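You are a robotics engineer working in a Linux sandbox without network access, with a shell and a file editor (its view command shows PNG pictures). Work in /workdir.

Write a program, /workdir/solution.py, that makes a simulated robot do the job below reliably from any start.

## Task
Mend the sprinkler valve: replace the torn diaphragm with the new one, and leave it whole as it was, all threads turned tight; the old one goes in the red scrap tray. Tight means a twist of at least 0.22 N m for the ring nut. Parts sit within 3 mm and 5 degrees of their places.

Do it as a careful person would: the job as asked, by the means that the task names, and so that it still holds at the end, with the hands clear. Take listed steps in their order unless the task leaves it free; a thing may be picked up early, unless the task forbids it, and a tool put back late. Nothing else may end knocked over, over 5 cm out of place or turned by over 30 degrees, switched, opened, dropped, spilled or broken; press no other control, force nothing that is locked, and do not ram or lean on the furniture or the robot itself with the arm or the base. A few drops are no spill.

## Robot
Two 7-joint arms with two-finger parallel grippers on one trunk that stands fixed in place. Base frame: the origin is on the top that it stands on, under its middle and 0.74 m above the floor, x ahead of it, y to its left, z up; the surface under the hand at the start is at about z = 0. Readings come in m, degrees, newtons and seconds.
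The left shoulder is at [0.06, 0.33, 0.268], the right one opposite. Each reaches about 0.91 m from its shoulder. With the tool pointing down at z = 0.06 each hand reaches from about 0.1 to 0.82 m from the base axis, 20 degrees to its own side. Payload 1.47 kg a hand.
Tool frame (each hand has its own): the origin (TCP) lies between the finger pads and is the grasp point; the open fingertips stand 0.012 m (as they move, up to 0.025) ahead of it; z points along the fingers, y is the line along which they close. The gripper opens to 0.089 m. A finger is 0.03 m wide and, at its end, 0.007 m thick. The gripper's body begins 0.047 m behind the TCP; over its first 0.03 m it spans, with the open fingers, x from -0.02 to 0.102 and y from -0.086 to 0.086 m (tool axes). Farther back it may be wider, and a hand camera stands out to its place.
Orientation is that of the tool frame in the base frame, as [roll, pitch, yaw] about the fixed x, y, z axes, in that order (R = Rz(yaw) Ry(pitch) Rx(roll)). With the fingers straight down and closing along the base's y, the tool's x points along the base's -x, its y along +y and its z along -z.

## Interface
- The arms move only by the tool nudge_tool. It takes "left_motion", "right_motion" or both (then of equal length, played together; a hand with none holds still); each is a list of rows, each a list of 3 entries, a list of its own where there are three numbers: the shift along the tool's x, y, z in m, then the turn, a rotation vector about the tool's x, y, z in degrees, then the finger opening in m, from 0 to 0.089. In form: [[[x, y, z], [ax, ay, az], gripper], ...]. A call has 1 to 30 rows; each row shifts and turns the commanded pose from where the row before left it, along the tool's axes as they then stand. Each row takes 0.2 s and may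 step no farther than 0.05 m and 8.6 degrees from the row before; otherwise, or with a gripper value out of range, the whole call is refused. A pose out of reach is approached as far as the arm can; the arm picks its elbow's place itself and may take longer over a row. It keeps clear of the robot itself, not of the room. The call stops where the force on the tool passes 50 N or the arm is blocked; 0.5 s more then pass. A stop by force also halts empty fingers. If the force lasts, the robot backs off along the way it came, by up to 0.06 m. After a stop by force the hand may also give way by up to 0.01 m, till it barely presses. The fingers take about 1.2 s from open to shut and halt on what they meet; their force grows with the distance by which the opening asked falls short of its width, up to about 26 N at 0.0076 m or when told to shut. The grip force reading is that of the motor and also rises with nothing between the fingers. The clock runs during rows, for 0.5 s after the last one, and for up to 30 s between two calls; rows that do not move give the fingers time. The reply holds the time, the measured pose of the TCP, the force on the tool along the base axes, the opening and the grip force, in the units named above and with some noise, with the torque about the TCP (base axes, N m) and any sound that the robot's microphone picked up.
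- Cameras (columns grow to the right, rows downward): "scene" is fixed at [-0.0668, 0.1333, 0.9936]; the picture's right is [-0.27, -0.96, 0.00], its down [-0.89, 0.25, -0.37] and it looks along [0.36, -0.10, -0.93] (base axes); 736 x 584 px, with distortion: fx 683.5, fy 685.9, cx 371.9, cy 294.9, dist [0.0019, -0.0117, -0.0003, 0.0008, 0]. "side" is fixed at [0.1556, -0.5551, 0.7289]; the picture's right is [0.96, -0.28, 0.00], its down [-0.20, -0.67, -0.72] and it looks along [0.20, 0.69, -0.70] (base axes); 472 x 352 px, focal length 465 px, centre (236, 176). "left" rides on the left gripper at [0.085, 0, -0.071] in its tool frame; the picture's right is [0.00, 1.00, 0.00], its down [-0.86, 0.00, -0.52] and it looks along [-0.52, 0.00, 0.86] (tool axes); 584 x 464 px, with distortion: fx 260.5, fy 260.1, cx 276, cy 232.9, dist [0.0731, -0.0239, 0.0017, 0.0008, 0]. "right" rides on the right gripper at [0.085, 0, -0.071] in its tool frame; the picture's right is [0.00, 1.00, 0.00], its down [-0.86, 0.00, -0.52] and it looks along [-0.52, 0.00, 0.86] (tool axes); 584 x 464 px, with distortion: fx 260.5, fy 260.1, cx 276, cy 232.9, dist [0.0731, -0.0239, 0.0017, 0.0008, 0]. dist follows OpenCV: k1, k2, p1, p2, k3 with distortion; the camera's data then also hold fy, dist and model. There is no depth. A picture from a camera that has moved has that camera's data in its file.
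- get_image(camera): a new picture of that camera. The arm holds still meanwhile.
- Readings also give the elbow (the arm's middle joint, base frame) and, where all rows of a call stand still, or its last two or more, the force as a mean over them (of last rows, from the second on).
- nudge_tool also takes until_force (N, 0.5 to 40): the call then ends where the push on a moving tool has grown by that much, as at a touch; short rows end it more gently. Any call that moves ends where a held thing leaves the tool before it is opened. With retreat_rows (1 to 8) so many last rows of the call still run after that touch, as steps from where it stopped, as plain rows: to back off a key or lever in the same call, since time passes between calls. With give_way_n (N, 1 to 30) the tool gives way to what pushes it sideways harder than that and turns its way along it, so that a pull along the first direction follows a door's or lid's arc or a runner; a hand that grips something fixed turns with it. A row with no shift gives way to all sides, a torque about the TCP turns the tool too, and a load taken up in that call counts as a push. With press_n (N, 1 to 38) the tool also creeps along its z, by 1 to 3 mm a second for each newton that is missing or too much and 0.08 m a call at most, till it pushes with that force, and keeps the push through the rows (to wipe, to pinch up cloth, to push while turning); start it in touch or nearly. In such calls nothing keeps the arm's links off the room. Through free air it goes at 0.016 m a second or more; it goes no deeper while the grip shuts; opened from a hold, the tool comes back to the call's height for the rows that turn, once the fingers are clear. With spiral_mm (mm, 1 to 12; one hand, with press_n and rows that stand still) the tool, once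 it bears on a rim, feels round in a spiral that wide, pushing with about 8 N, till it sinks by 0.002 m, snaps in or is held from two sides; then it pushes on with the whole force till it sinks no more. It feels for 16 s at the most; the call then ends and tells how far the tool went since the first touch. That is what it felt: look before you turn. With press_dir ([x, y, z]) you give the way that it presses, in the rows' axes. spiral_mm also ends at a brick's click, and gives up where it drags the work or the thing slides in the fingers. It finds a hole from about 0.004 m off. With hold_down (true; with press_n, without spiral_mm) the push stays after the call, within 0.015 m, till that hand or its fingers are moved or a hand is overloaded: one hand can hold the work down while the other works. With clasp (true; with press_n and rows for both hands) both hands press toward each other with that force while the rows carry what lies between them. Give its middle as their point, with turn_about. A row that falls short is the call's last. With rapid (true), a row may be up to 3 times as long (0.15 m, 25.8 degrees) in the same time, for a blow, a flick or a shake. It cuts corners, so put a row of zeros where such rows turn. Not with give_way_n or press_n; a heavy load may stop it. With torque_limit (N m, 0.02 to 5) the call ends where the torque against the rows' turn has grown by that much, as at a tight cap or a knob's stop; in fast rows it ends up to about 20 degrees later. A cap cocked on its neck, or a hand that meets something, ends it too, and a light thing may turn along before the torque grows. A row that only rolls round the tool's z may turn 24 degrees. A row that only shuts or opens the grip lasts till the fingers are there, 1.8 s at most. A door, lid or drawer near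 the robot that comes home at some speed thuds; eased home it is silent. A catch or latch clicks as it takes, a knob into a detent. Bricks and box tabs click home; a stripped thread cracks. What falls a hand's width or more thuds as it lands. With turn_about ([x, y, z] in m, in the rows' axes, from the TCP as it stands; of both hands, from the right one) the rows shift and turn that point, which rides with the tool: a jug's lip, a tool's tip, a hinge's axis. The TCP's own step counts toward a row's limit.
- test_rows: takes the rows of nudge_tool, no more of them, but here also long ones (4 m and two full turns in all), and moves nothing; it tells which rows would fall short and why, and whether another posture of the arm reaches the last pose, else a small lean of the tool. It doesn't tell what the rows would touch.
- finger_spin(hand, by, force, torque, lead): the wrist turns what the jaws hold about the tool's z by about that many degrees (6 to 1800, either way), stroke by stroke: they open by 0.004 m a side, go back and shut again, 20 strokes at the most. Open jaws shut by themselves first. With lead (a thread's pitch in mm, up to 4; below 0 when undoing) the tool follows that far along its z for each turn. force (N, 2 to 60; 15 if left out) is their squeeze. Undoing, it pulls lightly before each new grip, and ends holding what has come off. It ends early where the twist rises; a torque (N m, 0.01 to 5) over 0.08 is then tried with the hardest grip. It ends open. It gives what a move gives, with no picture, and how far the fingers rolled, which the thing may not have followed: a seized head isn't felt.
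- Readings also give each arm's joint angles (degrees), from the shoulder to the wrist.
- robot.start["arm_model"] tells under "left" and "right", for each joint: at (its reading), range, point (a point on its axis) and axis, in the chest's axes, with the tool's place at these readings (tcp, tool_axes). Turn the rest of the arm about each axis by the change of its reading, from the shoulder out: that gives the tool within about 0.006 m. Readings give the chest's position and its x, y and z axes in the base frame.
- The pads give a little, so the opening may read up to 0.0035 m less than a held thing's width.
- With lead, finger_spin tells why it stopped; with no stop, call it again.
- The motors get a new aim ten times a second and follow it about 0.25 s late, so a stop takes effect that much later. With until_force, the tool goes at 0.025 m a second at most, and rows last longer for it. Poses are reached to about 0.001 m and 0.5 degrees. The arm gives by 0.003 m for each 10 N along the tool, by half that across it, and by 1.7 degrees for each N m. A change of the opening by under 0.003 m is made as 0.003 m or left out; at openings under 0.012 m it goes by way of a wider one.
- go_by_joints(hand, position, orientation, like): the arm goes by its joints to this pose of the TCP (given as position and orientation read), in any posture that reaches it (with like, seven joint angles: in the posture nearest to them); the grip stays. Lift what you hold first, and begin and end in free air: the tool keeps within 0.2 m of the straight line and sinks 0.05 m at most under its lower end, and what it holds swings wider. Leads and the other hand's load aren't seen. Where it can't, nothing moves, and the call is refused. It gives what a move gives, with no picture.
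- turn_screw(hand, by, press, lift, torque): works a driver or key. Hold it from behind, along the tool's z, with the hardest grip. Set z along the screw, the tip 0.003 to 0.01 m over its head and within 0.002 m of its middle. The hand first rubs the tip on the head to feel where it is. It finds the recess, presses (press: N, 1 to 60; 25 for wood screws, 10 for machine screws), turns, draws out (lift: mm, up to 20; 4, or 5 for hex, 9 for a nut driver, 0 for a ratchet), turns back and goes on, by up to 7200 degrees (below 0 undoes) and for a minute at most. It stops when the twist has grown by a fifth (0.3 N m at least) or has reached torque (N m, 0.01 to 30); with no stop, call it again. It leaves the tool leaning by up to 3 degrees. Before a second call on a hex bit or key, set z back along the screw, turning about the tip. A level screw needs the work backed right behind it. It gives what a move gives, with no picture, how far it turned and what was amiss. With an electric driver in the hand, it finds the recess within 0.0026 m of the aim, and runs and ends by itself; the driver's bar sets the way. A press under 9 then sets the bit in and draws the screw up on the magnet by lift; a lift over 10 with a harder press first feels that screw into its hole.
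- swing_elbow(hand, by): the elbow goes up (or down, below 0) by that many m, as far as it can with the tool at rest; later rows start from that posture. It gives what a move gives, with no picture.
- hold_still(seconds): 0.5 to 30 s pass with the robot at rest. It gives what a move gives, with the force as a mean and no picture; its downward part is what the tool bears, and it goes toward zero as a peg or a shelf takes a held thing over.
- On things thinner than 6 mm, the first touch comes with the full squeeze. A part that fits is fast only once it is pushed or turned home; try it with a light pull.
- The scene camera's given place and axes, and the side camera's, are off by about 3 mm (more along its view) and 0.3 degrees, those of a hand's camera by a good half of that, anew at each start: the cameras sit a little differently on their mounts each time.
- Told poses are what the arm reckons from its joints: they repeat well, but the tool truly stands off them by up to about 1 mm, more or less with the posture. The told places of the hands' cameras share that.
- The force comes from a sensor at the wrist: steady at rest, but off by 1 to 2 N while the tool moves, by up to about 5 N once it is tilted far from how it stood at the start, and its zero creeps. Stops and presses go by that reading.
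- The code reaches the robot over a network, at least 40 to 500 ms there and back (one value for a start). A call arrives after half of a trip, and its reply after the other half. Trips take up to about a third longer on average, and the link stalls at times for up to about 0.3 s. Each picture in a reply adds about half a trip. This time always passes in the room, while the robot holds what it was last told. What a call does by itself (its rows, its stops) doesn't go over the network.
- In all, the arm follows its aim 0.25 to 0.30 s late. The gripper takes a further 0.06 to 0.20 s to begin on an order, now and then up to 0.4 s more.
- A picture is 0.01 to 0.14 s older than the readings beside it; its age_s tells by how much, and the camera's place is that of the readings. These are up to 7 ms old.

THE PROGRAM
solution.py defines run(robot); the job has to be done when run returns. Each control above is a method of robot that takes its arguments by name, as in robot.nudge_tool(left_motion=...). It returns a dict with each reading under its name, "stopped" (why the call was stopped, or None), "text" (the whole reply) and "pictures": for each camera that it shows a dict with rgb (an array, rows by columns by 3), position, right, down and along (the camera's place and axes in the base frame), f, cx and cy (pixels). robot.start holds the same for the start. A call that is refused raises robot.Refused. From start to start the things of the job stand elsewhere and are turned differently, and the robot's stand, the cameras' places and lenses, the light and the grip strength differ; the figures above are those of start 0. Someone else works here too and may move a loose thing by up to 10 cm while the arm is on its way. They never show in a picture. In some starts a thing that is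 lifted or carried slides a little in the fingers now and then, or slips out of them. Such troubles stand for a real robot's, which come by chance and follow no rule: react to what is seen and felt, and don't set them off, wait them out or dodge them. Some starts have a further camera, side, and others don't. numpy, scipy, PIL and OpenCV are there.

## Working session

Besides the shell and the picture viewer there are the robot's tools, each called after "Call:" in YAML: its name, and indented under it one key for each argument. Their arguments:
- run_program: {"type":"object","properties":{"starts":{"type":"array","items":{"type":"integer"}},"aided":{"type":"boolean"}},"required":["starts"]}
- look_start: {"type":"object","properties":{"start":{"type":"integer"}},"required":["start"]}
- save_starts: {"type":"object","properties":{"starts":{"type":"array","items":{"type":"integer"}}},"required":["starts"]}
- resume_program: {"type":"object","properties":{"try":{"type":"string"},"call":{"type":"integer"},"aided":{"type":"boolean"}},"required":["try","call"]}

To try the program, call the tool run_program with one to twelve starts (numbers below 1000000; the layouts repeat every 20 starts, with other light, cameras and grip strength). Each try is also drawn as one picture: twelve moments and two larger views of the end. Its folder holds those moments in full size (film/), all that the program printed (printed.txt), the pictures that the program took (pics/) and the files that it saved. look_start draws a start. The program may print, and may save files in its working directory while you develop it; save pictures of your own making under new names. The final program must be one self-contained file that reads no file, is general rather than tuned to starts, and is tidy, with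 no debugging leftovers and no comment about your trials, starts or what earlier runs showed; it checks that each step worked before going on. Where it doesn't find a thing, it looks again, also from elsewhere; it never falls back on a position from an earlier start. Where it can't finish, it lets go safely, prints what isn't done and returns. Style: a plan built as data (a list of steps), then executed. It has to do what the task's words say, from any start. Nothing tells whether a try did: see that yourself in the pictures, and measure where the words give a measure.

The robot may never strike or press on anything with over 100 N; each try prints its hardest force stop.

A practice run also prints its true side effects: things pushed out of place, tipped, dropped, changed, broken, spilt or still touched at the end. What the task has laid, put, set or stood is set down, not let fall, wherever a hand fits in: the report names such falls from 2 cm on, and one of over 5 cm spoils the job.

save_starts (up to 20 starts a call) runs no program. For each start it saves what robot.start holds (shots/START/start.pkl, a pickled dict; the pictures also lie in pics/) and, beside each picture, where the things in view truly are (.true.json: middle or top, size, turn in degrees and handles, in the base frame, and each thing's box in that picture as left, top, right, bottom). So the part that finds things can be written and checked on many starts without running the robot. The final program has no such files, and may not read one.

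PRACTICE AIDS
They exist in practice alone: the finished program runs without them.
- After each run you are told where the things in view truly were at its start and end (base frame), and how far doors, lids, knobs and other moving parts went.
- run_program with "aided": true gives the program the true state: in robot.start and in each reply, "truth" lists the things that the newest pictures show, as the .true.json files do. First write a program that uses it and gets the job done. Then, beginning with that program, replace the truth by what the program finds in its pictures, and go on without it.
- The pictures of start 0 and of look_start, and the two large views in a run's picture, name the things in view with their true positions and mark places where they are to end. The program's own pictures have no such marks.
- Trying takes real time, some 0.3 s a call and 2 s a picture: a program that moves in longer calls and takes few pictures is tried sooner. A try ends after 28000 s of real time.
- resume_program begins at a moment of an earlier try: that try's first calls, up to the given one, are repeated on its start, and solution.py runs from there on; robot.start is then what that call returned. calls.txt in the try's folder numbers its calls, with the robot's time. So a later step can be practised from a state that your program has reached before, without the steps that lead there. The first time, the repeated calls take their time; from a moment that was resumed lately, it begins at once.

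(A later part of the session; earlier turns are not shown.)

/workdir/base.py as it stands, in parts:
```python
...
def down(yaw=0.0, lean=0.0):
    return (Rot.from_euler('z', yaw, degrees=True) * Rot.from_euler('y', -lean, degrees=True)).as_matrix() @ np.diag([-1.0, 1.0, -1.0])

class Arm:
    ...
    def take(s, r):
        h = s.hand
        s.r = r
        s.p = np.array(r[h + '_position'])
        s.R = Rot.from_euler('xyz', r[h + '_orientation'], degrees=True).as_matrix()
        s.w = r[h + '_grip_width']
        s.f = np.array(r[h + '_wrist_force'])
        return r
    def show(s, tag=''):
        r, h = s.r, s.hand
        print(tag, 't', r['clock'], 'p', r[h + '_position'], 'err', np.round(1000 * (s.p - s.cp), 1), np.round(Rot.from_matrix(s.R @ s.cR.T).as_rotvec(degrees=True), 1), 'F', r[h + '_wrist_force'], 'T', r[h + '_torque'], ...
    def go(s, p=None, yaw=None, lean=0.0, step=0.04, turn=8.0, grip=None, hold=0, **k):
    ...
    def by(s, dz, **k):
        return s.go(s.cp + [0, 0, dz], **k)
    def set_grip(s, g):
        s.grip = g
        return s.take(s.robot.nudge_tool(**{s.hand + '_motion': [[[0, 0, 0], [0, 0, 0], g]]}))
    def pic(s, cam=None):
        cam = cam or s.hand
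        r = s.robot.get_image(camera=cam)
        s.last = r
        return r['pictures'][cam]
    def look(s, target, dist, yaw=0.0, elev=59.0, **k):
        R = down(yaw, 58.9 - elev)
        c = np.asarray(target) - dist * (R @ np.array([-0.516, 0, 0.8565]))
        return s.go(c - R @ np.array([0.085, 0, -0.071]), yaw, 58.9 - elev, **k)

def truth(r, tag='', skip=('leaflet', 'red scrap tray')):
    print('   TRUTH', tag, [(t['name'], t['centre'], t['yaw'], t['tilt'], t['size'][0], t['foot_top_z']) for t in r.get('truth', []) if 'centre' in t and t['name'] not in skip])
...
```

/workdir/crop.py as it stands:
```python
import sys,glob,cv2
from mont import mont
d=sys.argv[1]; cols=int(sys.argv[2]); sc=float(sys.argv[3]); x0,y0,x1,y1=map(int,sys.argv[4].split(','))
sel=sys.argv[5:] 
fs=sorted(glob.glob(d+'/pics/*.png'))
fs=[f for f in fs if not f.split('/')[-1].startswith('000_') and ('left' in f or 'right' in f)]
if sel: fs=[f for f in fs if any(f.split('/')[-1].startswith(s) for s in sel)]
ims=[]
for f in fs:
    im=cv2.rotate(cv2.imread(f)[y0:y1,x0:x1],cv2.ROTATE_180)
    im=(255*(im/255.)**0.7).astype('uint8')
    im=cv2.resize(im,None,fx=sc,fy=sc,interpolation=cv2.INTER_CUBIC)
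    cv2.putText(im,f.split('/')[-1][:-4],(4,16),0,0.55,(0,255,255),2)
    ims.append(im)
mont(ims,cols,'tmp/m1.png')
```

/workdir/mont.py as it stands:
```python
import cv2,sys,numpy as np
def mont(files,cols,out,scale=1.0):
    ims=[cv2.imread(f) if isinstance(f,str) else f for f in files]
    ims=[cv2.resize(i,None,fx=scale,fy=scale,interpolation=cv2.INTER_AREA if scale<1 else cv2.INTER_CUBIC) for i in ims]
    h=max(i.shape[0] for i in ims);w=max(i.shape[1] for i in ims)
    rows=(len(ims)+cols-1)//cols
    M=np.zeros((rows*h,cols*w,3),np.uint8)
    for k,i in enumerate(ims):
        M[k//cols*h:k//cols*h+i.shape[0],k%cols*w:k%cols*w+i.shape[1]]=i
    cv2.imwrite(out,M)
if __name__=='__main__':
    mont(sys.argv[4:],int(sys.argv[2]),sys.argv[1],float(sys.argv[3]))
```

View /workdir/tmp/m1.png

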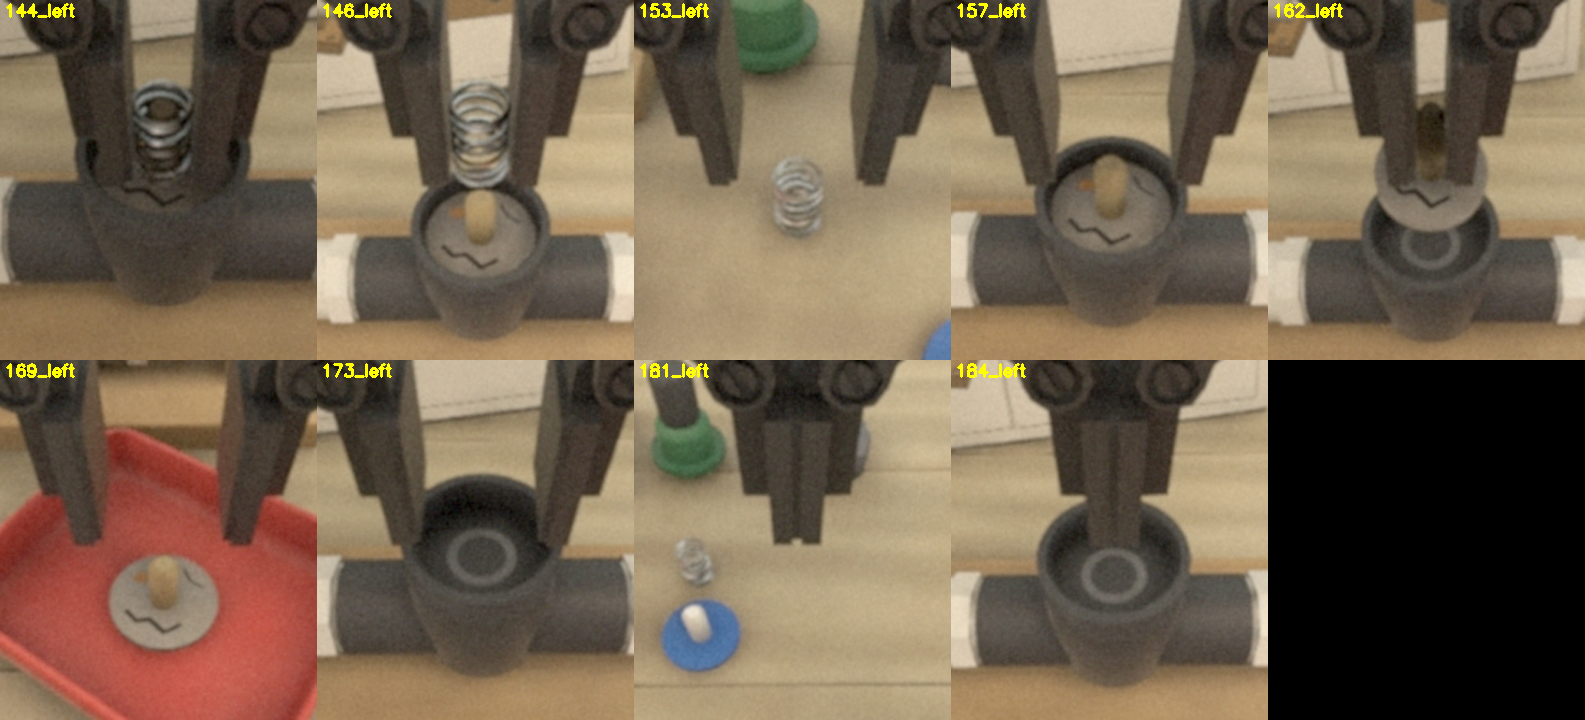

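```bash
cd /workdir
cat > ex1.py <<'E'
def run(robot):
    L = Arm(robot, 'left')
    def tr(names):
        L.pic(); truth(L.last, '', [n for n in ('leaflet', 'red scrap tray', 'new diaphragm', 'torn diaphragm', 'valve spring', 'valve bonnet', 'ring nut') if not any(k in n for k in names)])
    def pick(x, y, z, w):
        L.go([L.cp[0], L.cp[1], 0.2]); L.go([x, y, 0.2], grip=w); L.go([x, y, z + 0.02]); L.go([x, y, z], step=0.003)
        L.set_grip(0.0); L.show('pick'); L.go([x, y, 0.2])
    def probe(zs, z, offs, name):
        L.go([0.33, 0.12, 0.2]); L.go([0.33, 0.12, zs]); tr([name])
        for dx, dy in offs:
            L.go([0.33 + dx, 0.12 + dy, zs], step=0.01)
            L.go([0.33 + dx, 0.12 + dy, z - 0.004], step=0.002, until_force=3)
            print(name, dx, dy, np.round((L.p - [0.33, 0.12, z]) * 1000, 1), L.f, L.w)
        tr([name])
    pick(0.203, -0.085, 0.039, 0.025)
    probe(0.125, 0.109, [(0, 0.004), (0, 0.003), (0, 0.002), (0, 0.0012), (0, -0.002), (0, -0.0012), (0, 0)], 'new')
    L.set_grip(0.025); L.by(0.025); tr(['new'])
    pick(0.240, -0.079, 0.035, 0.03)
    probe(0.137, 0.109, [(0, 0.003), (0, 0.002), (0, -0.002), (0, 0)], 'spring')
    L.set_grip(0.03); L.by(0.025); tr(['new', 'spring'])
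    pick(0.331, -0.065, 0.063, 0.045)
    probe(0.167, 0.138, [(0, 0.003), (0, 0.002), (0, 0.0012), (0, -0.002), (0, -0.0012), (0, 0)], 'bonnet')
    L.set_grip(0.04); L.by(0.025); tr(['new', 'spring', 'bonnet'])
    pick(0.331, -0.15, 0.026, 0.075)
    probe(0.125, 0.104, [(0, 0.003), (0, 0.002), (0, 0.0012), (0, -0.002), (0, -0.0012), (0, 0)], 'nut')
E
cat base.py ex1.py > solution.py
```

```text
(no output)
```

Call:
resume_program:
  try: "006_start0"
  call: 156
  aided: true

```text
start 0: the program ran to its end; ended at 398 s after 95 calls; force stops 0; side effects: sv ring is still touched; picture: runs/007_start0/film.png
truly, at the start (base frame, m): new diaphragm middle [0.185, -0.134, 0.014], turned 113.0 degrees; valve bonnet middle [0.33, 0.12, 0.107], turned -90.0 degrees; ring nut middle [0.33, 0.12, 0.082], turned -90.0 degrees; red scrap tray top [0.201, 0.051, 0.004], turned 56.0 degrees; leaflet middle [0.555, 0.246, 0.133], turned -80.0 degrees; red scrap tray middle [0.201, 0.051, 0.013], turned 56.0 degrees
truly, at the end (base frame, m): new diaphragm middle [0.33, 0.12, 0.083], turned 114.0 degrees; valve bonnet middle [0.33, 0.12, 0.107], turned -87.0 degrees; ring nut middle [0.33, 0.12, 0.089], turned -93.0 degrees; torn diaphragm middle [0.2, 0.052, 0.018], turned -90.0 degrees; red scrap tray top [0.201, 0.051, 0.004], turned 56.0 degrees; red scrap tray middle [0.201, 0.051, 0.013], turned 56.0 degrees; leaflet middle [0.555, 0.246, 0.133], turned -80.0 degrees
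new 0 -0.002 [-0.7 -1.9 -0.7] [ 0.9 -0.6  1.1] 0.0084
new 0 -0.0012 [-1.3 -0.9 -0.7] [ 0.2 -0.6  0.1] 0.0084
new 0 0 [-0.6 -0.2 -0.8] [ 0.4 -0.4 -0.1] 0.0084
   TRUTH  [('new diaphragm', [0.33, 0.12, 0.084], 116.0, 0, 0.039, [0.07, 0.097])]
   TRUTH  [('new diaphragm', [0.33, 0.12, 0.084], 116.0, 0, 0.039, [0.07, 0.097])]
pick t 286.1 p [0.2397, -0.0792, 0.0347] err [-0.3 -0.2 -0.3] [-0.2 -0.2 -0. ] F [0.5, -0.3, 0.4] T [0.03, 0.08, 0.0] w 0.0161 gf 25.9 q [86, 16, -19, 134, 10, 31, -121] 
   TRUTH  [('valve spring', [0.329, 0.12, 0.114], -90.0, 0, 0.016, [0.102, 0.127])]
spring 0 0.003 [-0.9  1.9 19.1] [ 0.5 -0.5  0. ] 0.0161
spring 0 0.002 [-0.7  1.3 17.8] [ 0.7 -0.1  0.4] 0.0161
spring 0 -0.002 [-1.1 -1.6 19.8] [ 0.5 -0.2  0.7] 0.0161
spring 0 0 [-0.5  0.1 -1. ] [ 0.1 -0.4  1.2] 0.0161
   TRUTH  [('valve spring', [0.33, 0.12, 0.086], -90.0, 0, 0.016, [0.074, 0.099])]
   TRUTH  [('new diaphragm', [0.33, 0.12, 0.084], 114.0, 0, 0.039, [0.07, 0.097]), ('valve spring', [0.33, 0.12, 0.087], -90.0, 0, 0.016, [0.074, 0.099])]
pick t 320.7 p [0.3312, -0.0647, 0.0632] err [0.2 0.3 0.2] [-0.3 -0.2 -0. ] F [0.7, -0.8, 0.5] T [0.05, 0.08, 0.0] w 0.024 gf 26.2 q [82, 18, -27, 126, 13, 38, -134] 
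   TRUTH  [('valve bonnet', [0.329, 0.12, 0.135], -86.0, 0, 0.047, [0.103, 0.166])]
bonnet 0 0.003 [-1.   2.3  5.9] [ 1.  -3.2  0.5] 0.024
bonnet 0 0.002 [-0.3  1.3  3.8] [ 0.3 -3.2 -0.9] 0.024
bonnet 0 0.0012 [0.  0.8 0.8] [ 0.4 -1.   1. ] 0.024
bonnet 0 -0.002 [-0.5 -1.3  5. ] [0.6 0.5 0. ] 0.024
bonnet 0 -0.0012 [-0.3 -0.4  3.5] [ 0.1  0.3 -0.7] 0.024
bonnet 0 0 [-0.5 -0.3  0.8] [ 0.6 -0.7  0.9] 0.024
   TRUTH  [('valve bonnet', [0.33, 0.12, 0.107], -86.0, 0, 0.047, [0.075, 0.138])]
   TRUTH  [('new diaphragm', [0.33, 0.12, 0.083], 114.0, 0, 0.039, [0.07, 0.097]), ('valve bonnet', [0.33, 0.12, 0.107], -86.0, 0, 0.047, [0.075, 0.138])]
pick t 367.3 p [0.3303, -0.1498, 0.0259] err [-0.7  0.2 -0.1] [-0.2 -0.2 -0. ] F [0.3, -0.1, 0.7] T [-0.01, 0.04, 0.0] w 0.0587 gf 25.4 q [79, 33, -19, 109, 16, 40, -130] 
   TRUTH  [('ring nut', [0.331, 0.121, 0.108], -85.0, 0, 0.059, [0.098, 0.118])]
nut 0 0.003 [-0.6  2.7  9.7] [ 0.5 -0.5  0.3] 0.0587
nut 0 0.002 [-0.9  0.2  2. ] [ 1.2 -3.9 -2.2] 0.0587
nut 0 0.0012 [-0.9  0.3  2.2] [ 0.6 -4.3 -2.3] 0.0583
nut 0 -0.002 [-0.9 -1.1  3.4] [ 0.4  0.  -0.1] 0.0587
nut 0 -0.0012 [-2.2  0.3 -2.5] [-1.5 -0.1 -1.7] 0.0587
nut 0 0 [-1.4  0.5 -2.4] [-0.2 -0.3  1.2] 0.0587
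   TRUTH  [('ring nut', [0.33, 0.12, 0.089], -93.0, 0, 0.059, [0.08, 0.099])]
```

```bash
cd /workdir; d=runs/007_start0; head -7 $d/printed.txt; tail -1 $d/calls.txt; python3 crop.py $d 5 1.6 176,150,376,360
```

```text
pick t 242.7 p [0.2027, -0.0853, 0.0382] err [-0.3 -0.3 -0.8] [-0.1 -0.1 -0. ] F [0.2, -0.5, 0.5] T [0.06, 0.03, 0.01] w 0.0084 gf 25.8 q [90, 15, -19, 135, 9, 31, -116] 
   TRUTH  [('new diaphragm', [0.329, 0.121, 0.1], 118.0, 0, 0.039, [0.086, 0.113])]
new 0 0.004 [-0.8  3.8  9.5] [ 1.1 -0.7  1.3] 0.0084
new 0 0.003 [-0.4  3.   6.6] [ 1.9 -0.9 -0.8] 0.0084
new 0 0.002 [-1.   2.1 -0.7] [ 0.5 -0.4  0.6] 0.0084
new 0 0.0012 [-1.1  1.6 -0.6] [ 0.6 -0.6  0.3] 0.0084
new 0 -0.002 [-0.7 -1.9 -0.7] [ 0.9 -0.6  1.1] 0.0084
251 397.7 s get_image
```

View /workdir/tmp/m1.png

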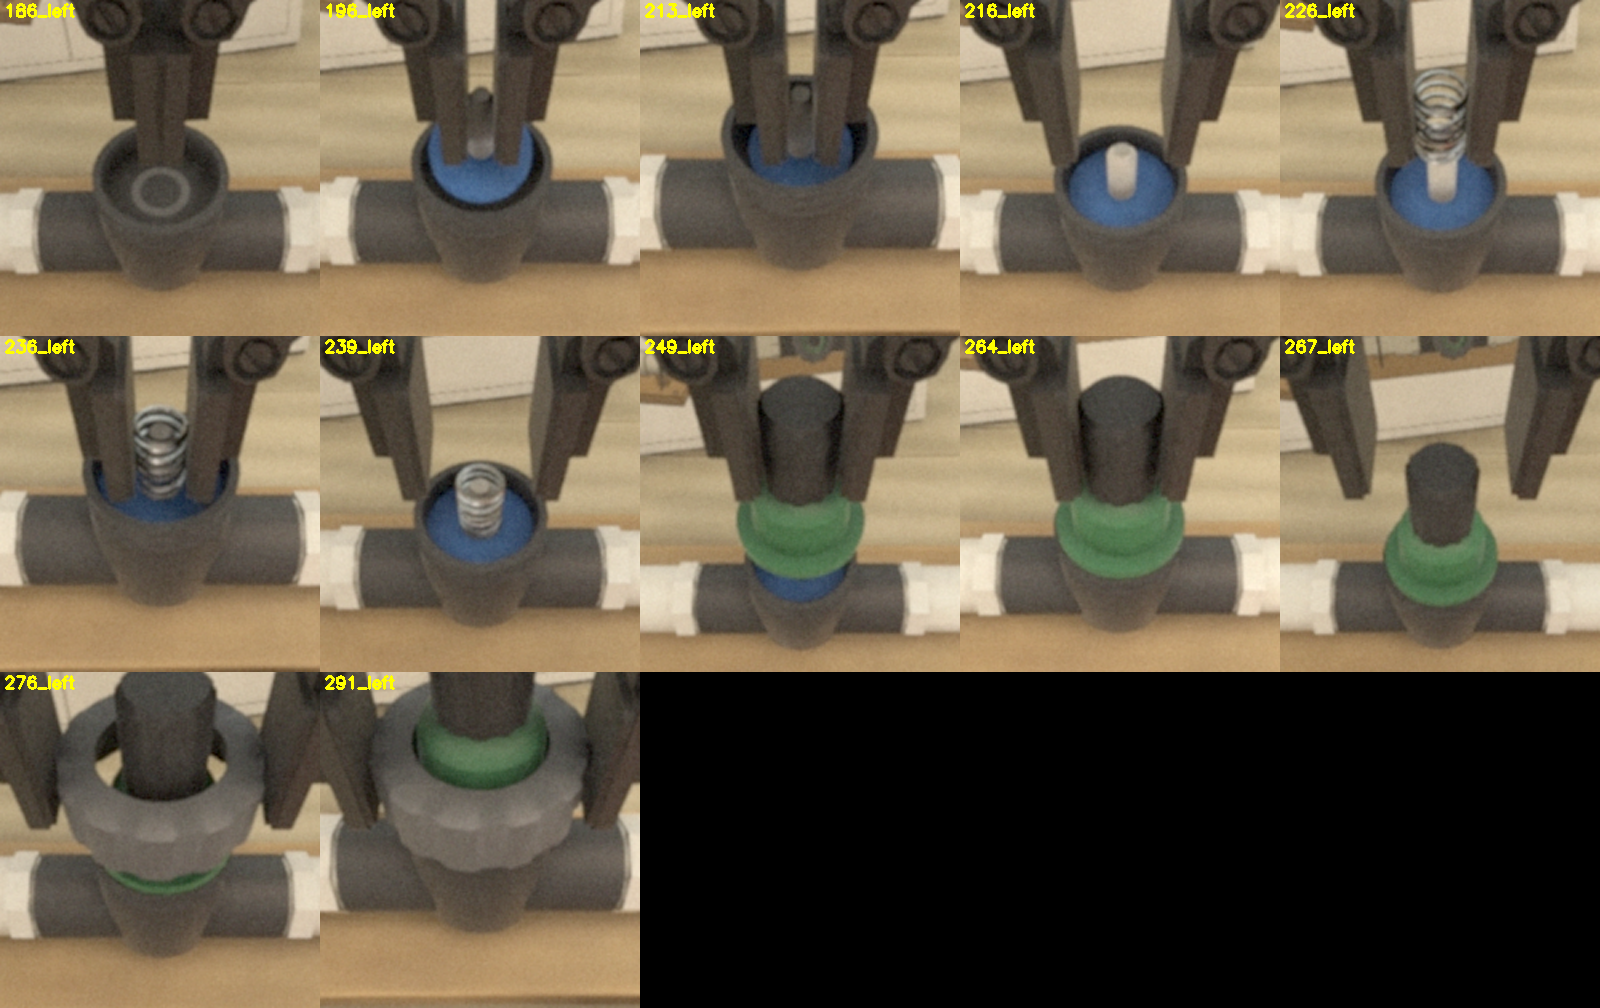

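```bash
cd /workdir
cat > ex1.py <<'E'
def run(robot):
    L = Arm(robot, 'left')
    def tr(names):
        L.pic(); truth(L.last, '', [n for n in ('leaflet', 'red scrap tray', 'new diaphragm', 'torn diaphragm', 'valve spring', 'valve bonnet', 'ring nut') if not any(k in n for k in names)])
    L.set_grip(0.072); L.go([0.33, 0.12, 0.1055]); tr(['nut'])
    def T(tag): print(tag, round(L.yaw), L.p, L.f, L.r['left_torque'], L.w, (L.r['stopped'] or '')[:150], [l for l in L.r['text'].split('\n') if 'sound' in l or 'heard' in l])
    for i in range(4):
        L.go(None, 180, turn=22); L.set_grip(0.0); T('grip')
        L.go(L.cp - [0, 0, 0.0015], 0, turn=8, torque_limit=0.25); T('turned'); tr(['nut'])
        L.set_grip(0.072)
    L.go(None, 220, turn=22); L.set_grip(0.0)
    L.go(L.cp - [0, 0, 0.001], 100, turn=8, torque_limit=0.25); T('turned'); tr(['nut'])
    for i in range(22):
        L.go(None, L.yaw - 5, turn=2, hold=2); T('step')
        if abs(L.r['left_torque'][2]) > 0.15: tr(['nut'])
E
cat base.py ex1.py > solution.py
```

```text
(no output)
```

Call:
resume_program:
  try: "007_start0"
  call: 251
  aided: true

```text
start 0: the program ran to its end; ended at 494 s after 50 calls; force stops 0; side effects: sv ring is still touched; picture: runs/008_start0/film.png
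truly, at the start (base frame, m): new diaphragm middle [0.185, -0.134, 0.014], turned 113.0 degrees; valve bonnet middle [0.33, 0.12, 0.107], turned -90.0 degrees; ring nut middle [0.33, 0.12, 0.082], turned -90.0 degrees; red scrap tray top [0.201, 0.051, 0.004], turned 56.0 degrees; leaflet middle [0.555, 0.246, 0.133], turned -80.0 degrees; red scrap tray middle [0.201, 0.051, 0.013], turned 56.0 degrees
truly, at the end (base frame, m): new diaphragm middle [0.33, 0.119, 0.084], turned 109.0 degrees; valve spring middle [0.33, 0.119, 0.087], turned -90.0 degrees; valve bonnet middle [0.33, 0.12, 0.107], turned -86.0 degrees; ring nut middle [0.33, 0.12, 0.082], turned 46.0 degrees; torn diaphragm middle [0.2, 0.052, 0.018], turned -90.0 degrees; red scrap tray top [0.201, 0.051, 0.004], turned 56.0 degrees; red scrap tray middle [0.201, 0.051, 0.013], turned 56.0 degrees; leaflet middle [0.555, 0.246, 0.133], turned -80.0 degrees
  [('ring nut', [0.33, 0.12, 0.086], -84.0, 0, 0.059, [0.077, 0.096])]
grip 180 [0.3299 0.1201 0.1009] [ 0.2 -0.3  0.9] [0.02, 0.03, -0.03] 0.0587  []
turned 0 [0.3306 0.1202 0.0994] [ 3.9 -1.1  1.3] [0.18, 0.15, 0.03] 0.0583  []
   TRUTH  [('ring nut', [0.33, 0.12, 0.085], 96.0, 0, 0.059, [0.075, 0.094])]
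grip 180 [0.3301 0.1201 0.0988] [0.  0.2 0.3] [-0.05, 0.02, -0.02] 0.0583  []
turned 0 [0.3306 0.1202 0.097 ] [1.9 1.5 3.2] [-0.36, 0.08, 0.01] 0.0583  []
   TRUTH  [('ring nut', [0.33, 0.12, 0.083], -84.0, 0, 0.059, [0.074, 0.093])]
turned 100 [0.3303 0.1198 0.0958] [-0.3  0.4  2.8] [-0.05, 0.05, 0.03] 0.0587  []
   TRUTH  [('ring nut', [0.33, 0.12, 0.082], 155.0, 0, 0.059, [0.073, 0.092])]
step 95 [0.3303 0.1198 0.0958] [-1.   1.1  3.2] [-0.12, 0.06, 0.0] 0.0587  []
step 90 [0.3303 0.1198 0.0957] [-0.6  0.6  3.5] [-0.04, 0.01, 0.02] 0.0587  []
step 85 [0.3302 0.1198 0.0957] [-0.5  0.2  3.4] [0.0, 0.05, 0.0] 0.0587  []
step 80 [0.3302 0.1197 0.0956] [-0.7  0.4  3.5] [-0.04, 0.02, 0.04] 0.0587  []
step 75 [0.3302 0.1197 0.0956] [-0.5  0.7  3.5] [-0.06, 0.04, -0.01] 0.0587  []
step 70 [0.3302 0.1197 0.0955] [-0.5  0.8  3.7] [-0.02, 0.02, 0.0] 0.0587  []
step 65 [0.3301 0.1197 0.0955] [-0.5  0.6  3.4] [-0.05, 0.02, 0.04] 0.0587  []
step 60 [0.3301 0.1197 0.0954] [-0.4  0.6  3.5] [-0.04, 0.05, 0.04] 0.0587  []
step 55 [0.3301 0.1197 0.0954] [-0.3  1.   3.6] [-0.11, 0.07, 0.02] 0.0587  []
step 50 [0.3301 0.1198 0.0954] [ 2.3 -1.1 -0.3] [0.1, 0.27, 0.0] 0.0587  []
step 45 [0.33   0.1198 0.0953] [ 1.6 -1.4 -0.1] [0.33, 0.28, 0.01] 0.0587  []
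step 40 [0.33   0.1198 0.0953] [ 1.1 -0.9  1.1] [0.43, 0.26, 0.0] 0.0587  []
step 35 [0.3303 0.1198 0.0955] [ 2.3 -2.6  0. ] [0.32, 0.22, -0.04] 0.0587  []
step 30 [0.3303 0.1198 0.0955] [0.2 3.1 3.2] [0.07, 0.26, 0.04] 0.0587  []
step 25 [0.3302 0.1198 0.0954] [ 0.2 -2.6  0.1] [-0.22, -0.2, -0.06] 0.0587  []
step 20 [0.3302 0.1199 0.0953] [-0.9  4.   3.9] [-0.01, 0.13, 0.04] 0.0587  []
step 15 [0.3302 0.1199 0.0952] [2.2 0.1 0.1] [0.49, 0.23, 0.03] 0.0587  []
step 10 [0.3302 0.1199 0.0951] [ 2.7 -4.   0. ] [0.49, -0.04, -0.06] 0.0587  []
step 5 [0.3302 0.12   0.095 ] [ 0.  -2.3 -0.1] [-0.24, -0.14, -0.04] 0.0587  []
step 0 [0.33   0.1201 0.0946] [ 1.9 -2.3  0. ] [0.73, 0.02, -0.04] 0.0587  []
step -5 [0.33   0.1201 0.0946] [-0.7  3.2  3.9] [-0.03, 0.21, 0.03] 0.0587  []
step -10 [0.33   0.1202 0.0945] [0.3 0.4 0.2] [0.0, -0.06, 0.24] 0.0587  []
   TRUTH  [('ring nut', [0.33, 0.12, 0.082], 46.0, 0, 0.059, [0.072, 0.091])]
```

```bash
cd /workdir; cat runs/008_start0/printed.txt | sed 's/   TRUTH  \[(.ring nut., /     /' | head -45
```

```text
     [0.33, 0.12, 0.089], -84.0, 0, 0.059, [0.08, 0.099])]
grip 180 [0.3302 0.1201 0.1056] [ 0.3 -0.3  0.3] [0.04, 0.04, -0.03] 0.0587  []
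turned 0 [0.3304 0.12   0.104 ] [-0.6  0.4  3.1] [0.04, 0.04, 0.05] 0.0583  []
     [0.33, 0.12, 0.088], 96.0, 0, 0.059, [0.078, 0.097])]
grip 180 [0.3302 0.1202 0.1032] [0.3 0.  0.5] [-0.01, 0.06, 0.0] 0.0583  []
turned 0 [0.3303 0.1202 0.1016] [-0.8  0.1  3.2] [0.03, 0.06, 0.04] 0.0583  []
     [0.33, 0.12, 0.086], -84.0, 0, 0.059, [0.077, 0.096])]
grip 180 [0.3299 0.1201 0.1009] [ 0.2 -0.3  0.9] [0.02, 0.03, -0.03] 0.0587  []
turned 0 [0.3306 0.1202 0.0994] [ 3.9 -1.1  1.3] [0.18, 0.15, 0.03] 0.0583  []
     [0.33, 0.12, 0.085], 96.0, 0, 0.059, [0.075, 0.094])]
grip 180 [0.3301 0.1201 0.0988] [0.  0.2 0.3] [-0.05, 0.02, -0.02] 0.0583  []
turned 0 [0.3306 0.1202 0.097 ] [1.9 1.5 3.2] [-0.36, 0.08, 0.01] 0.0583  []
     [0.33, 0.12, 0.083], -84.0, 0, 0.059, [0.074, 0.093])]
turned 100 [0.3303 0.1198 0.0958] [-0.3  0.4  2.8] [-0.05, 0.05, 0.03] 0.0587  []
     [0.33, 0.12, 0.082], 155.0, 0, 0.059, [0.073, 0.092])]
step 95 [0.3303 0.1198 0.0958] [-1.   1.1  3.2] [-0.12, 0.06, 0.0] 0.0587  []
step 90 [0.3303 0.1198 0.0957] [-0.6  0.6  3.5] [-0.04, 0.01, 0.02] 0.0587  []
step 85 [0.3302 0.1198 0.0957] [-0.5  0.2  3.4] [0.0, 0.05, 0.0] 0.0587  []
step 80 [0.3302 0.1197 0.0956] [-0.7  0.4  3.5] [-0.04, 0.02, 0.04] 0.0587  []
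step 75 [0.3302 0.1197 0.0956] [-0.5  0.7  3.5] [-0.06, 0.04, -0.01] 0.0587  []
step 70 [0.3302 0.1197 0.0955] [-0.5  0.8  3.7] [-0.02, 0.02, 0.0] 0.0587  []
step 65 [0.3301 0.1197 0.0955] [-0.5  0.6  3.4] [-0.05, 0.02, 0.04] 0.0587  []
step 60 [0.3301 0.1197 0.0954] [-0.4  0.6  3.5] [-0.04, 0.05, 0.04] 0.0587  []
step 55 [0.3301 0.1197 0.0954] [-0.3  1.   3.6] [-0.11, 0.07, 0.02] 0.0587  []
step 50 [0.3301 0.1198 0.0954] [ 2.3 -1.1 -0.3] [0.1, 0.27, 0.0] 0.0587  []
step 45 [0.33   0.1198 0.0953] [ 1.6 -1.4 -0.1] [0.33, 0.28, 0.01] 0.0587  []
step 40 [0.33   0.1198 0.0953] [ 1.1 -0.9  1.1] [0.43, 0.26, 0.0] 0.0587  []
step 35 [0.3303 0.1198 0.0955] [ 2.3 -2.6  0. ] [0.32, 0.22, -0.04] 0.0587  []
step 30 [0.3303 0.1198 0.0955] [0.2 3.1 3.2] [0.07, 0.26, 0.04] 0.0587  []
step 25 [0.3302 0.1198 0.0954] [ 0.2 -2.6  0.1] [-0.22, -0.2, -0.06] 0.0587  []
step 20 [0.3302 0.1199 0.0953] [-0.9  4.   3.9] [-0.01, 0.13, 0.04] 0.0587  []
step 15 [0.3302 0.1199 0.0952] [2.2 0.1 0.1] [0.49, 0.23, 0.03] 0.0587  []
step 10 [0.3302 0.1199 0.0951] [ 2.7 -4.   0. ] [0.49, -0.04, -0.06] 0.0587  []
step 5 [0.3302 0.12   0.095 ] [ 0.  -2.3 -0.1] [-0.24, -0.14, -0.04] 0.0587  []
step 0 [0.33   0.1201 0.0946] [ 1.9 -2.3  0. ] [0.73, 0.02, -0.04] 0.0587  []
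step -5 [0.33   0.1201 0.0946] [-0.7  3.2  3.9] [-0.03, 0.21, 0.03] 0.0587  []
step -10 [0.33   0.1202 0.0945] [0.3 0.4 0.2] [0.0, -0.06, 0.24] 0.0587  []
     [0.33, 0.12, 0.082], 46.0, 0, 0.059, [0.072, 0.091])]
```

```bash
cd /workdir; tail -1 runs/008_start0/calls.txt; cat > ex1.py <<'E'
def run(robot):
    L = Arm(robot, 'left'); L.yaw = -10
    def tr(names):
        L.pic(); return [(t['centre'], t['yaw']) for t in L.last['truth'] if t['name'] == 'ring nut']
    def T(tag): print(tag, round(L.yaw), L.r['left_orientation'], L.f, L.r['left_torque'], L.w, (L.r['stopped'] or '')[:150], [l for l in L.r['text'].split('\n') if not l.startswith(('clock', 'left', 'right', 'chest'))], tr(0))
    L.set_grip(0.072); L.go([0.33, 0.12, 0.0975], 170, turn=22); L.set_grip(0.0); T('grip')
    for i in range(16):
        L.go(None, L.yaw - 3, turn=1, hold=2); T('step')
    L.set_grip(0.072); T('open')
    L.take(robot.finger_spin(hand='left', by=90, force=25, lead=3.0, torque=0.4)); T('spin')
E
cat base.py ex1.py > solution.py
```

```text
301 493.9 s get_image
```

Call:
resume_program:
  try: "008_start0"
  call: 301
  aided: true

```text
start 0: the program ran to its end; ended at 547 s after 40 calls; force stops 0; side effects: none; picture: runs/009_start0/film.png
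truly, at the start (base frame, m): new diaphragm middle [0.185, -0.134, 0.014], turned 113.0 degrees; valve bonnet middle [0.33, 0.12, 0.107], turned -90.0 degrees; ring nut middle [0.33, 0.12, 0.082], turned -90.0 degrees; red scrap tray top [0.201, 0.051, 0.004], turned 56.0 degrees; leaflet middle [0.555, 0.246, 0.133], turned -80.0 degrees; red scrap tray middle [0.201, 0.051, 0.013], turned 56.0 degrees
truly, at the end (base frame, m): valve bonnet middle [0.33, 0.12, 0.107], turned -87.0 degrees; ring nut middle [0.33, 0.12, 0.082], turned 42.0 degrees; torn diaphragm middle [0.2, 0.052, 0.018], turned -90.0 degrees; red scrap tray top [0.201, 0.051, 0.004], turned 56.0 degrees; red scrap tray middle [0.201, 0.051, 0.013], turned 56.0 degrees; leaflet middle [0.555, 0.246, 0.133], turned -80.0 degrees
grip 170 [179.8, -0.2, -10.3] [-0.4 -0.6  0.4] [0.64, -0.2, 0.12] 0.0587  [] [([0.33, 0.12, 0.082], 46.0)]
step 167 [179.7, -0.2, -12.7] [-0.5 -0.7  0.2] [-0.16, 0.05, 0.15] 0.0587  [] [([0.33, 0.12, 0.082], 44.0)]
step 164 [179.7, -0.1, -15.0] [ 0.6 -0.6  0.3] [-0.37, 0.19, 0.53] 0.0587  [] [([0.33, 0.12, 0.082], 43.0)]
step 161 [179.7, 0.0, -18.5] [0.  0.1 0.2] [0.12, -0.06, 0.68] 0.0587  [] [([0.33, 0.12, 0.082], 43.0)]
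step 158 [179.7, 0.0, -21.9] [-0.2 -0.7  0.3] [0.2, -0.05, 0.44] 0.0587  [] [([0.33, 0.12, 0.082], 43.0)]
step 155 [179.8, 0.0, -24.9] [ 2.8 -0.8 -0.1] [-0.09, 0.1, 0.29] 0.0587  [] [([0.33, 0.12, 0.082], 43.0)]
step 152 [179.8, 0.0, -27.6] [-0.9  0.7  1.4] [0.07, 0.06, 0.49] 0.0587  [] [([0.33, 0.12, 0.082], 43.0)]
step 149 [179.8, 0.0, -30.3] [-0.4 -1.   0.9] [-0.23, 0.17, 0.5] 0.0587  [] [([0.33, 0.12, 0.082], 42.0)]
step 146 [179.8, 0.0, -33.5] [ 0.4 -0.7  0.5] [0.03, -0.02, 0.55] 0.0587  [] [([0.33, 0.12, 0.082], 42.0)]
step 143 [179.8, 0.1, -37.1] [-0.5 -0.6  0.1] [0.44, -0.29, 0.43] 0.0587  [] [([0.33, 0.12, 0.082], 42.0)]
step 140 [179.8, 0.0, -39.6] [ 0.2 -1.3  0.2] [0.28, -0.2, 0.76] 0.0587  [] [([0.33, 0.12, 0.082], 42.0)]
step 137 [179.8, -0.1, -42.3] [ 2.6 -1.   0.3] [-0.12, 0.07, 0.64] 0.0587  [] [([0.33, 0.12, 0.082], 42.0)]
step 134 [179.8, -0.1, -45.5] [-0.9  2.5  0.9] [0.0, -0.03, 0.6] 0.0587  [] [([0.33, 0.12, 0.082], 42.0)]
step 131 [179.8, 0.0, -49.1] [-1.3  0.7 -0.3] [-0.1, 0.16, -0.02] 0.0587  [] [([0.33, 0.12, 0.082], 42.0)]
step 128 [179.8, 0.0, -51.6] [ 0.2 -0.2 -0.3] [0.15, -0.08, 0.33] 0.0587  [] [([0.33, 0.12, 0.082], 42.0)]
step 125 [-180.0, -0.4, -54.8] [ 1.6 -1.3  0.3] [-0.08, 0.14, 0.43] 0.0587  [] [([0.33, 0.12, 0.082], 42.0)]
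step 122 [179.9, -0.4, -57.4] [-0.7 -1.2  0.1] [0.27, -0.46, 0.63] 0.0587  [] [([0.33, 0.12, 0.082], 42.0)]
open 122 [179.9, -0.4, -58.6] [ 0.2 -0.1  0.1] [-0.01, 0.03, -0.01] 0.0719  [] [([0.33, 0.12, 0.082], 42.0)]
spin 122 [180.0, -0.4, -57.9] [ 0.4  0.2 -0.4] [-0.06, 0.06, -0.01] 0.0728 the twist at the wrist rose to the torque asked for ['fingers rolled: 0.0', 'strokes: 2', 'stopped: the twist at the wrist rose to the torque asked for'] [([0.33, 0.12, 0.082], 42.0)]
```

```bash
cd /workdir; cat runs/009_start0/printed.txt | head -9
```

```text
grip 170 [179.8, -0.2, -10.3] [-0.4 -0.6  0.4] [0.64, -0.2, 0.12] 0.0587  [] [([0.33, 0.12, 0.082], 46.0)]
step 167 [179.7, -0.2, -12.7] [-0.5 -0.7  0.2] [-0.16, 0.05, 0.15] 0.0587  [] [([0.33, 0.12, 0.082], 44.0)]
step 164 [179.7, -0.1, -15.0] [ 0.6 -0.6  0.3] [-0.37, 0.19, 0.53] 0.0587  [] [([0.33, 0.12, 0.082], 43.0)]
step 161 [179.7, 0.0, -18.5] [0.  0.1 0.2] [0.12, -0.06, 0.68] 0.0587  [] [([0.33, 0.12, 0.082], 43.0)]
step 158 [179.7, 0.0, -21.9] [-0.2 -0.7  0.3] [0.2, -0.05, 0.44] 0.0587  [] [([0.33, 0.12, 0.082], 43.0)]
step 155 [179.8, 0.0, -24.9] [ 2.8 -0.8 -0.1] [-0.09, 0.1, 0.29] 0.0587  [] [([0.33, 0.12, 0.082], 43.0)]
step 152 [179.8, 0.0, -27.6] [-0.9  0.7  1.4] [0.07, 0.06, 0.49] 0.0587  [] [([0.33, 0.12, 0.082], 43.0)]
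step 149 [179.8, 0.0, -30.3] [-0.4 -1.   0.9] [-0.23, 0.17, 0.5] 0.0587  [] [([0.33, 0.12, 0.082], 42.0)]
step 146 [179.8, 0.0, -33.5] [ 0.4 -0.7  0.5] [0.03, -0.02, 0.55] 0.0587  [] [([0.33, 0.12, 0.082], 42.0)]
```

```bash
cd /workdir
cat > cam.py <<'E'
import json,cv2,numpy as np
def load(f):
    f=f[:-4] if f.endswith('.png') else f
    d=json.load(open(f+'.json'))
    for k in ('position','right','down','along','dist'):
        if k in d: d[k]=np.array(d[k],float)
    d['rgb']=cv2.cvtColor(cv2.imread(f+'.png'),cv2.COLOR_BGR2RGB)
    return d
def proj(c,P):
    P=np.asarray(P,float)-c['position']
    z=P@c['along'];x=P@c['right']/z;y=P@c['down']/z
    k1,k2,p1,p2,k3=c.get('dist',np.zeros(5));r=x*x+y*y;s=1+k1*r+k2*r*r+k3*r**3
    return np.stack([c['f']*(x*s+2*p1*x*y+p2*(r+2*x*x))+c['cx'],c.get('fy',c['f'])*(y*s+p1*(r+2*y*y)+2*p2*x*y)+c['cy']],-1)
def ray(c,uv):
    K=np.array([[c['f'],0,c['cx']],[0,c.get('fy',c['f']),c['cy']],[0,0,1]])
    n=cv2.undistortPoints(np.array(uv,float).reshape(-1,1,2),K,c.get('dist',np.zeros(5)))[:,0]
    return n[:,:1]*c['right']+n[:,1:]*c['down']+c['along']
def onz(c,uv,z):
    d=ray(c,uv);return c['position']+d*((z-c['position'][2])/d[:,2:])
def circ(c,r,z,n=90):
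    a=np.linspace(0,2*np.pi,n);return np.stack([c[0]+r*np.cos(a),c[1]+r*np.sin(a),z+0*a],1)
def draw(c,curves,box,sc=4,gamma=0.65):
    x0,y0,x1,y1=box
    im=(255*(c['rgb'][y0:y1,x0:x1,::-1]/255.)**gamma).astype('uint8')
    im=cv2.resize(im,None,fx=sc,fy=sc,interpolation=cv2.INTER_CUBIC)
    for k,P in enumerate(curves):
        for u in (proj(c,P)-[x0,y0]+0.5)*sc-0.5:
            cv2.circle(im,tuple(int(round(t)) for t in u),1,[(0,255,255),(255,0,255),(255,255,0),(0,0,255),(255,255,255)][k%5],-1)
    return cv2.rotate(im,cv2.ROTATE_180)
def rect(c,hx,hy,z,n=30):
    t=np.linspace(-1,1,n);o=np.ones(n)
    return np.concatenate([np.stack([c[0]+hx*a,c[1]+hy*b,z*o],1) for a,b in((t,o),(t,-o),(o,t),(-o,t))])
E
python3 - <<'E'
from cam import *
from mont import mont
V=(0.33,0.12)
a=load('runs/002_start0/pics/026_left'); b=load('runs/002_start0/pics/022_left')
cur=[rect(V,0.04,0.13,0.015),rect(V,0.04,0.13,0.0),rect(V,0.0,0.125,0.043+0.017),rect(V,0.017,0.125,0.043),circ(V,0.0295,0.091),circ(V,0.0295,0.072),circ(V,0.012,0.138)]
mont([draw(a,cur,(80,200,480,430),2.2),draw(b,cur,(80,150,480,380),2.2)],2,'tmp/m1.png')
E
cat > ex1.py <<'E'
def run(robot):
    L, Rr = Arm(robot, 'left'), Arm(robot, 'right')
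    def test(A, pts):
        rows, p, R = [], A.cp, A.cR
        for q, y in pts:
            R2 = down(y); rows.append([(R.T @ (np.array(q) - p)).tolist(), Rot.from_matrix(R.T @ R2).as_rotvec(degrees=True).tolist(), 0.03]); p, R = np.array(q), R2
        r = robot.test_rows(**{A.hand + '_motion': rows})
        print(A.hand, pts[-1], {k: v for k, v in r.items() if k not in ('truth', 'pictures', 'text')}, r['text'][:700])
    test(L, [((0.2, -0.1, 0.2), 0)])
    Rr.go([0.30, -0.50, 0.35])
    for p in ((0.081, -0.055), (0.061, -0.209), (0.231, -0.328), (0.23, 0.22)):
        for y in (0, 90):
            test(L, [((0.3, p[1], 0.2), y), ((*p, 0.2), y), ((*p, 0.039), y)])
    L.go([0.25, 0.0, 0.3], 90); L.go(None, 180); L.look([0.0, 0, 0.1], 0.35, 180, 35); L.pic()
    L.go([0.25, 0.05, 0.3], 180); L.look([0.02, 0.0, 0.12], 0.33, 240, 35); L.pic(); L.show()
E
cat base.py ex1.py > solution.py
```

```text
(no output)
```

View /workdir/tmp/m1.png

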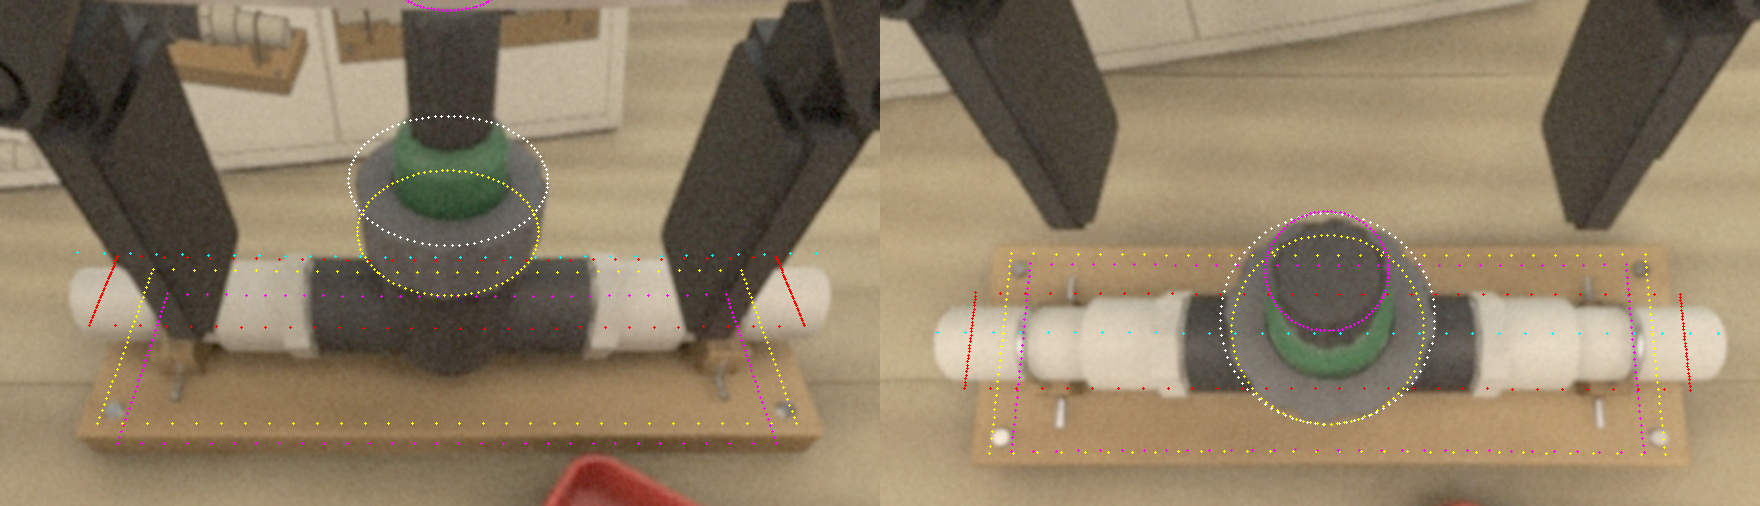

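Call:
run_program:
  starts: [0]
  aided: true

```text
start 0: the program ran to its end; ended at 17 s after 17 calls; force stops 0; side effects: none; picture: runs/010_start0/film.png
truly, at the start (base frame, m): new diaphragm middle [0.185, -0.134, 0.014], turned 113.0 degrees; valve bonnet middle [0.33, 0.12, 0.107], turned -90.0 degrees; ring nut middle [0.33, 0.12, 0.082], turned -90.0 degrees; red scrap tray top [0.201, 0.051, 0.004], turned 56.0 degrees; leaflet middle [0.555, 0.246, 0.133], turned -80.0 degrees; red scrap tray middle [0.201, 0.051, 0.013], turned 56.0 degrees
truly, at the end (base frame, m): new diaphragm middle [0.185, -0.134, 0.014], turned 113.0 degrees; valve bonnet middle [0.33, 0.12, 0.107], turned -90.0 degrees; ring nut middle [0.33, 0.12, 0.082], turned -90.0 degrees; red scrap tray top [0.201, 0.051, 0.004], turned 56.0 degrees; red scrap tray middle [0.201, 0.051, 0.013], turned 56.0 degrees
s body; short by 0.024 m and 0.0 degrees; no clear posture reaches the last pose from here; it does with the tool turned by [0.0, 30.0, 0.0] degrees about the base axes)"} left hand would fall short: row 3 (row 3: the arm would meet the robot's body; short by 0.024 m and 0.0 degrees; no clear posture reaches the last pose from here; it does with the tool turned by [0.0, 30.0, 0.0] degrees about the base axes)
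left ((0.061, -0.209, 0.039), 0) {'stopped': None, 'left hand would fall short': 'row 2, 3 (row 2: the arm would meet the other arm; short by 0.073 m and 0.0 degrees; no clear posture reaches the last pose from here; it does with the tool turned by [-30.0, 0.0, 0.0] degrees about the base axes)'} left hand would fall short: row 2, 3 (row 2: the arm would meet the other arm; short by 0.073 m and 0.0 degrees; no clear posture reaches the last pose from here; it does with the tool turned by [-30.0, 0.0, 0.0] degrees about the base axes)
left ((0.061, -0.209, 0.039), 90) {'stopped': None, 'left hand would fall short': 'row 2, 3 (row 2: the arm would meet the other arm; short by 0.088 m and 0.0 degrees; no clear posture reaches the last pose from here; it does with the tool turned by [-30.0, 0.0, 0.0] degrees about the base axes)'} left hand would fall short: row 2, 3 (row 2: the arm would meet the other arm; short by 0.088 m and 0.0 degrees; no clear posture reaches the last pose from here; it does with the tool turned by [-30.0, 0.0, 0.0] degrees about the base axes)
left ((0.231, -0.328, 0.039), 0) {'stopped': None, 'left hand would fall short': 'row 2, 3 (row 2: the arm would meet the other arm; short by 0.014 m and 0.0 degrees; no clear posture reaches the last pose from here; it does with the tool turned by [-11.0, 11.0, 0.0] degrees about the base axes)'} left hand would fall short: row 2, 3 (row 2: the arm would meet the other arm; short by 0.014 m and 0.0 degrees; no clear posture reaches the last pose from here; it does with the tool turned by [-11.0, 11.0, 0.0] degrees about the base axes)
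left ((0.231, -0.328, 0.039), 90) {'stopped': None, 'every row is in reach': ''} every row is in reach
left ((0.23, 0.22, 0.039), 0) {'stopped': None, 'every row is in reach': ''} every row is in reach
left ((0.23, 0.22, 0.039), 90) {'stopped': None, 'every row is in reach': ''} every row is in reach
 t 16.9 p [0.102, 0.1415, 0.2789] err [ 0.1 -0.3 -0. ] [-0.1  0.1 -0.1] F [0.2, 0.1, 0.1] T [-0.01, 0.02, -0.02] w 0.0889 gf 0.2 q [32, -77, 8, 160, 31, 94, 97]
```

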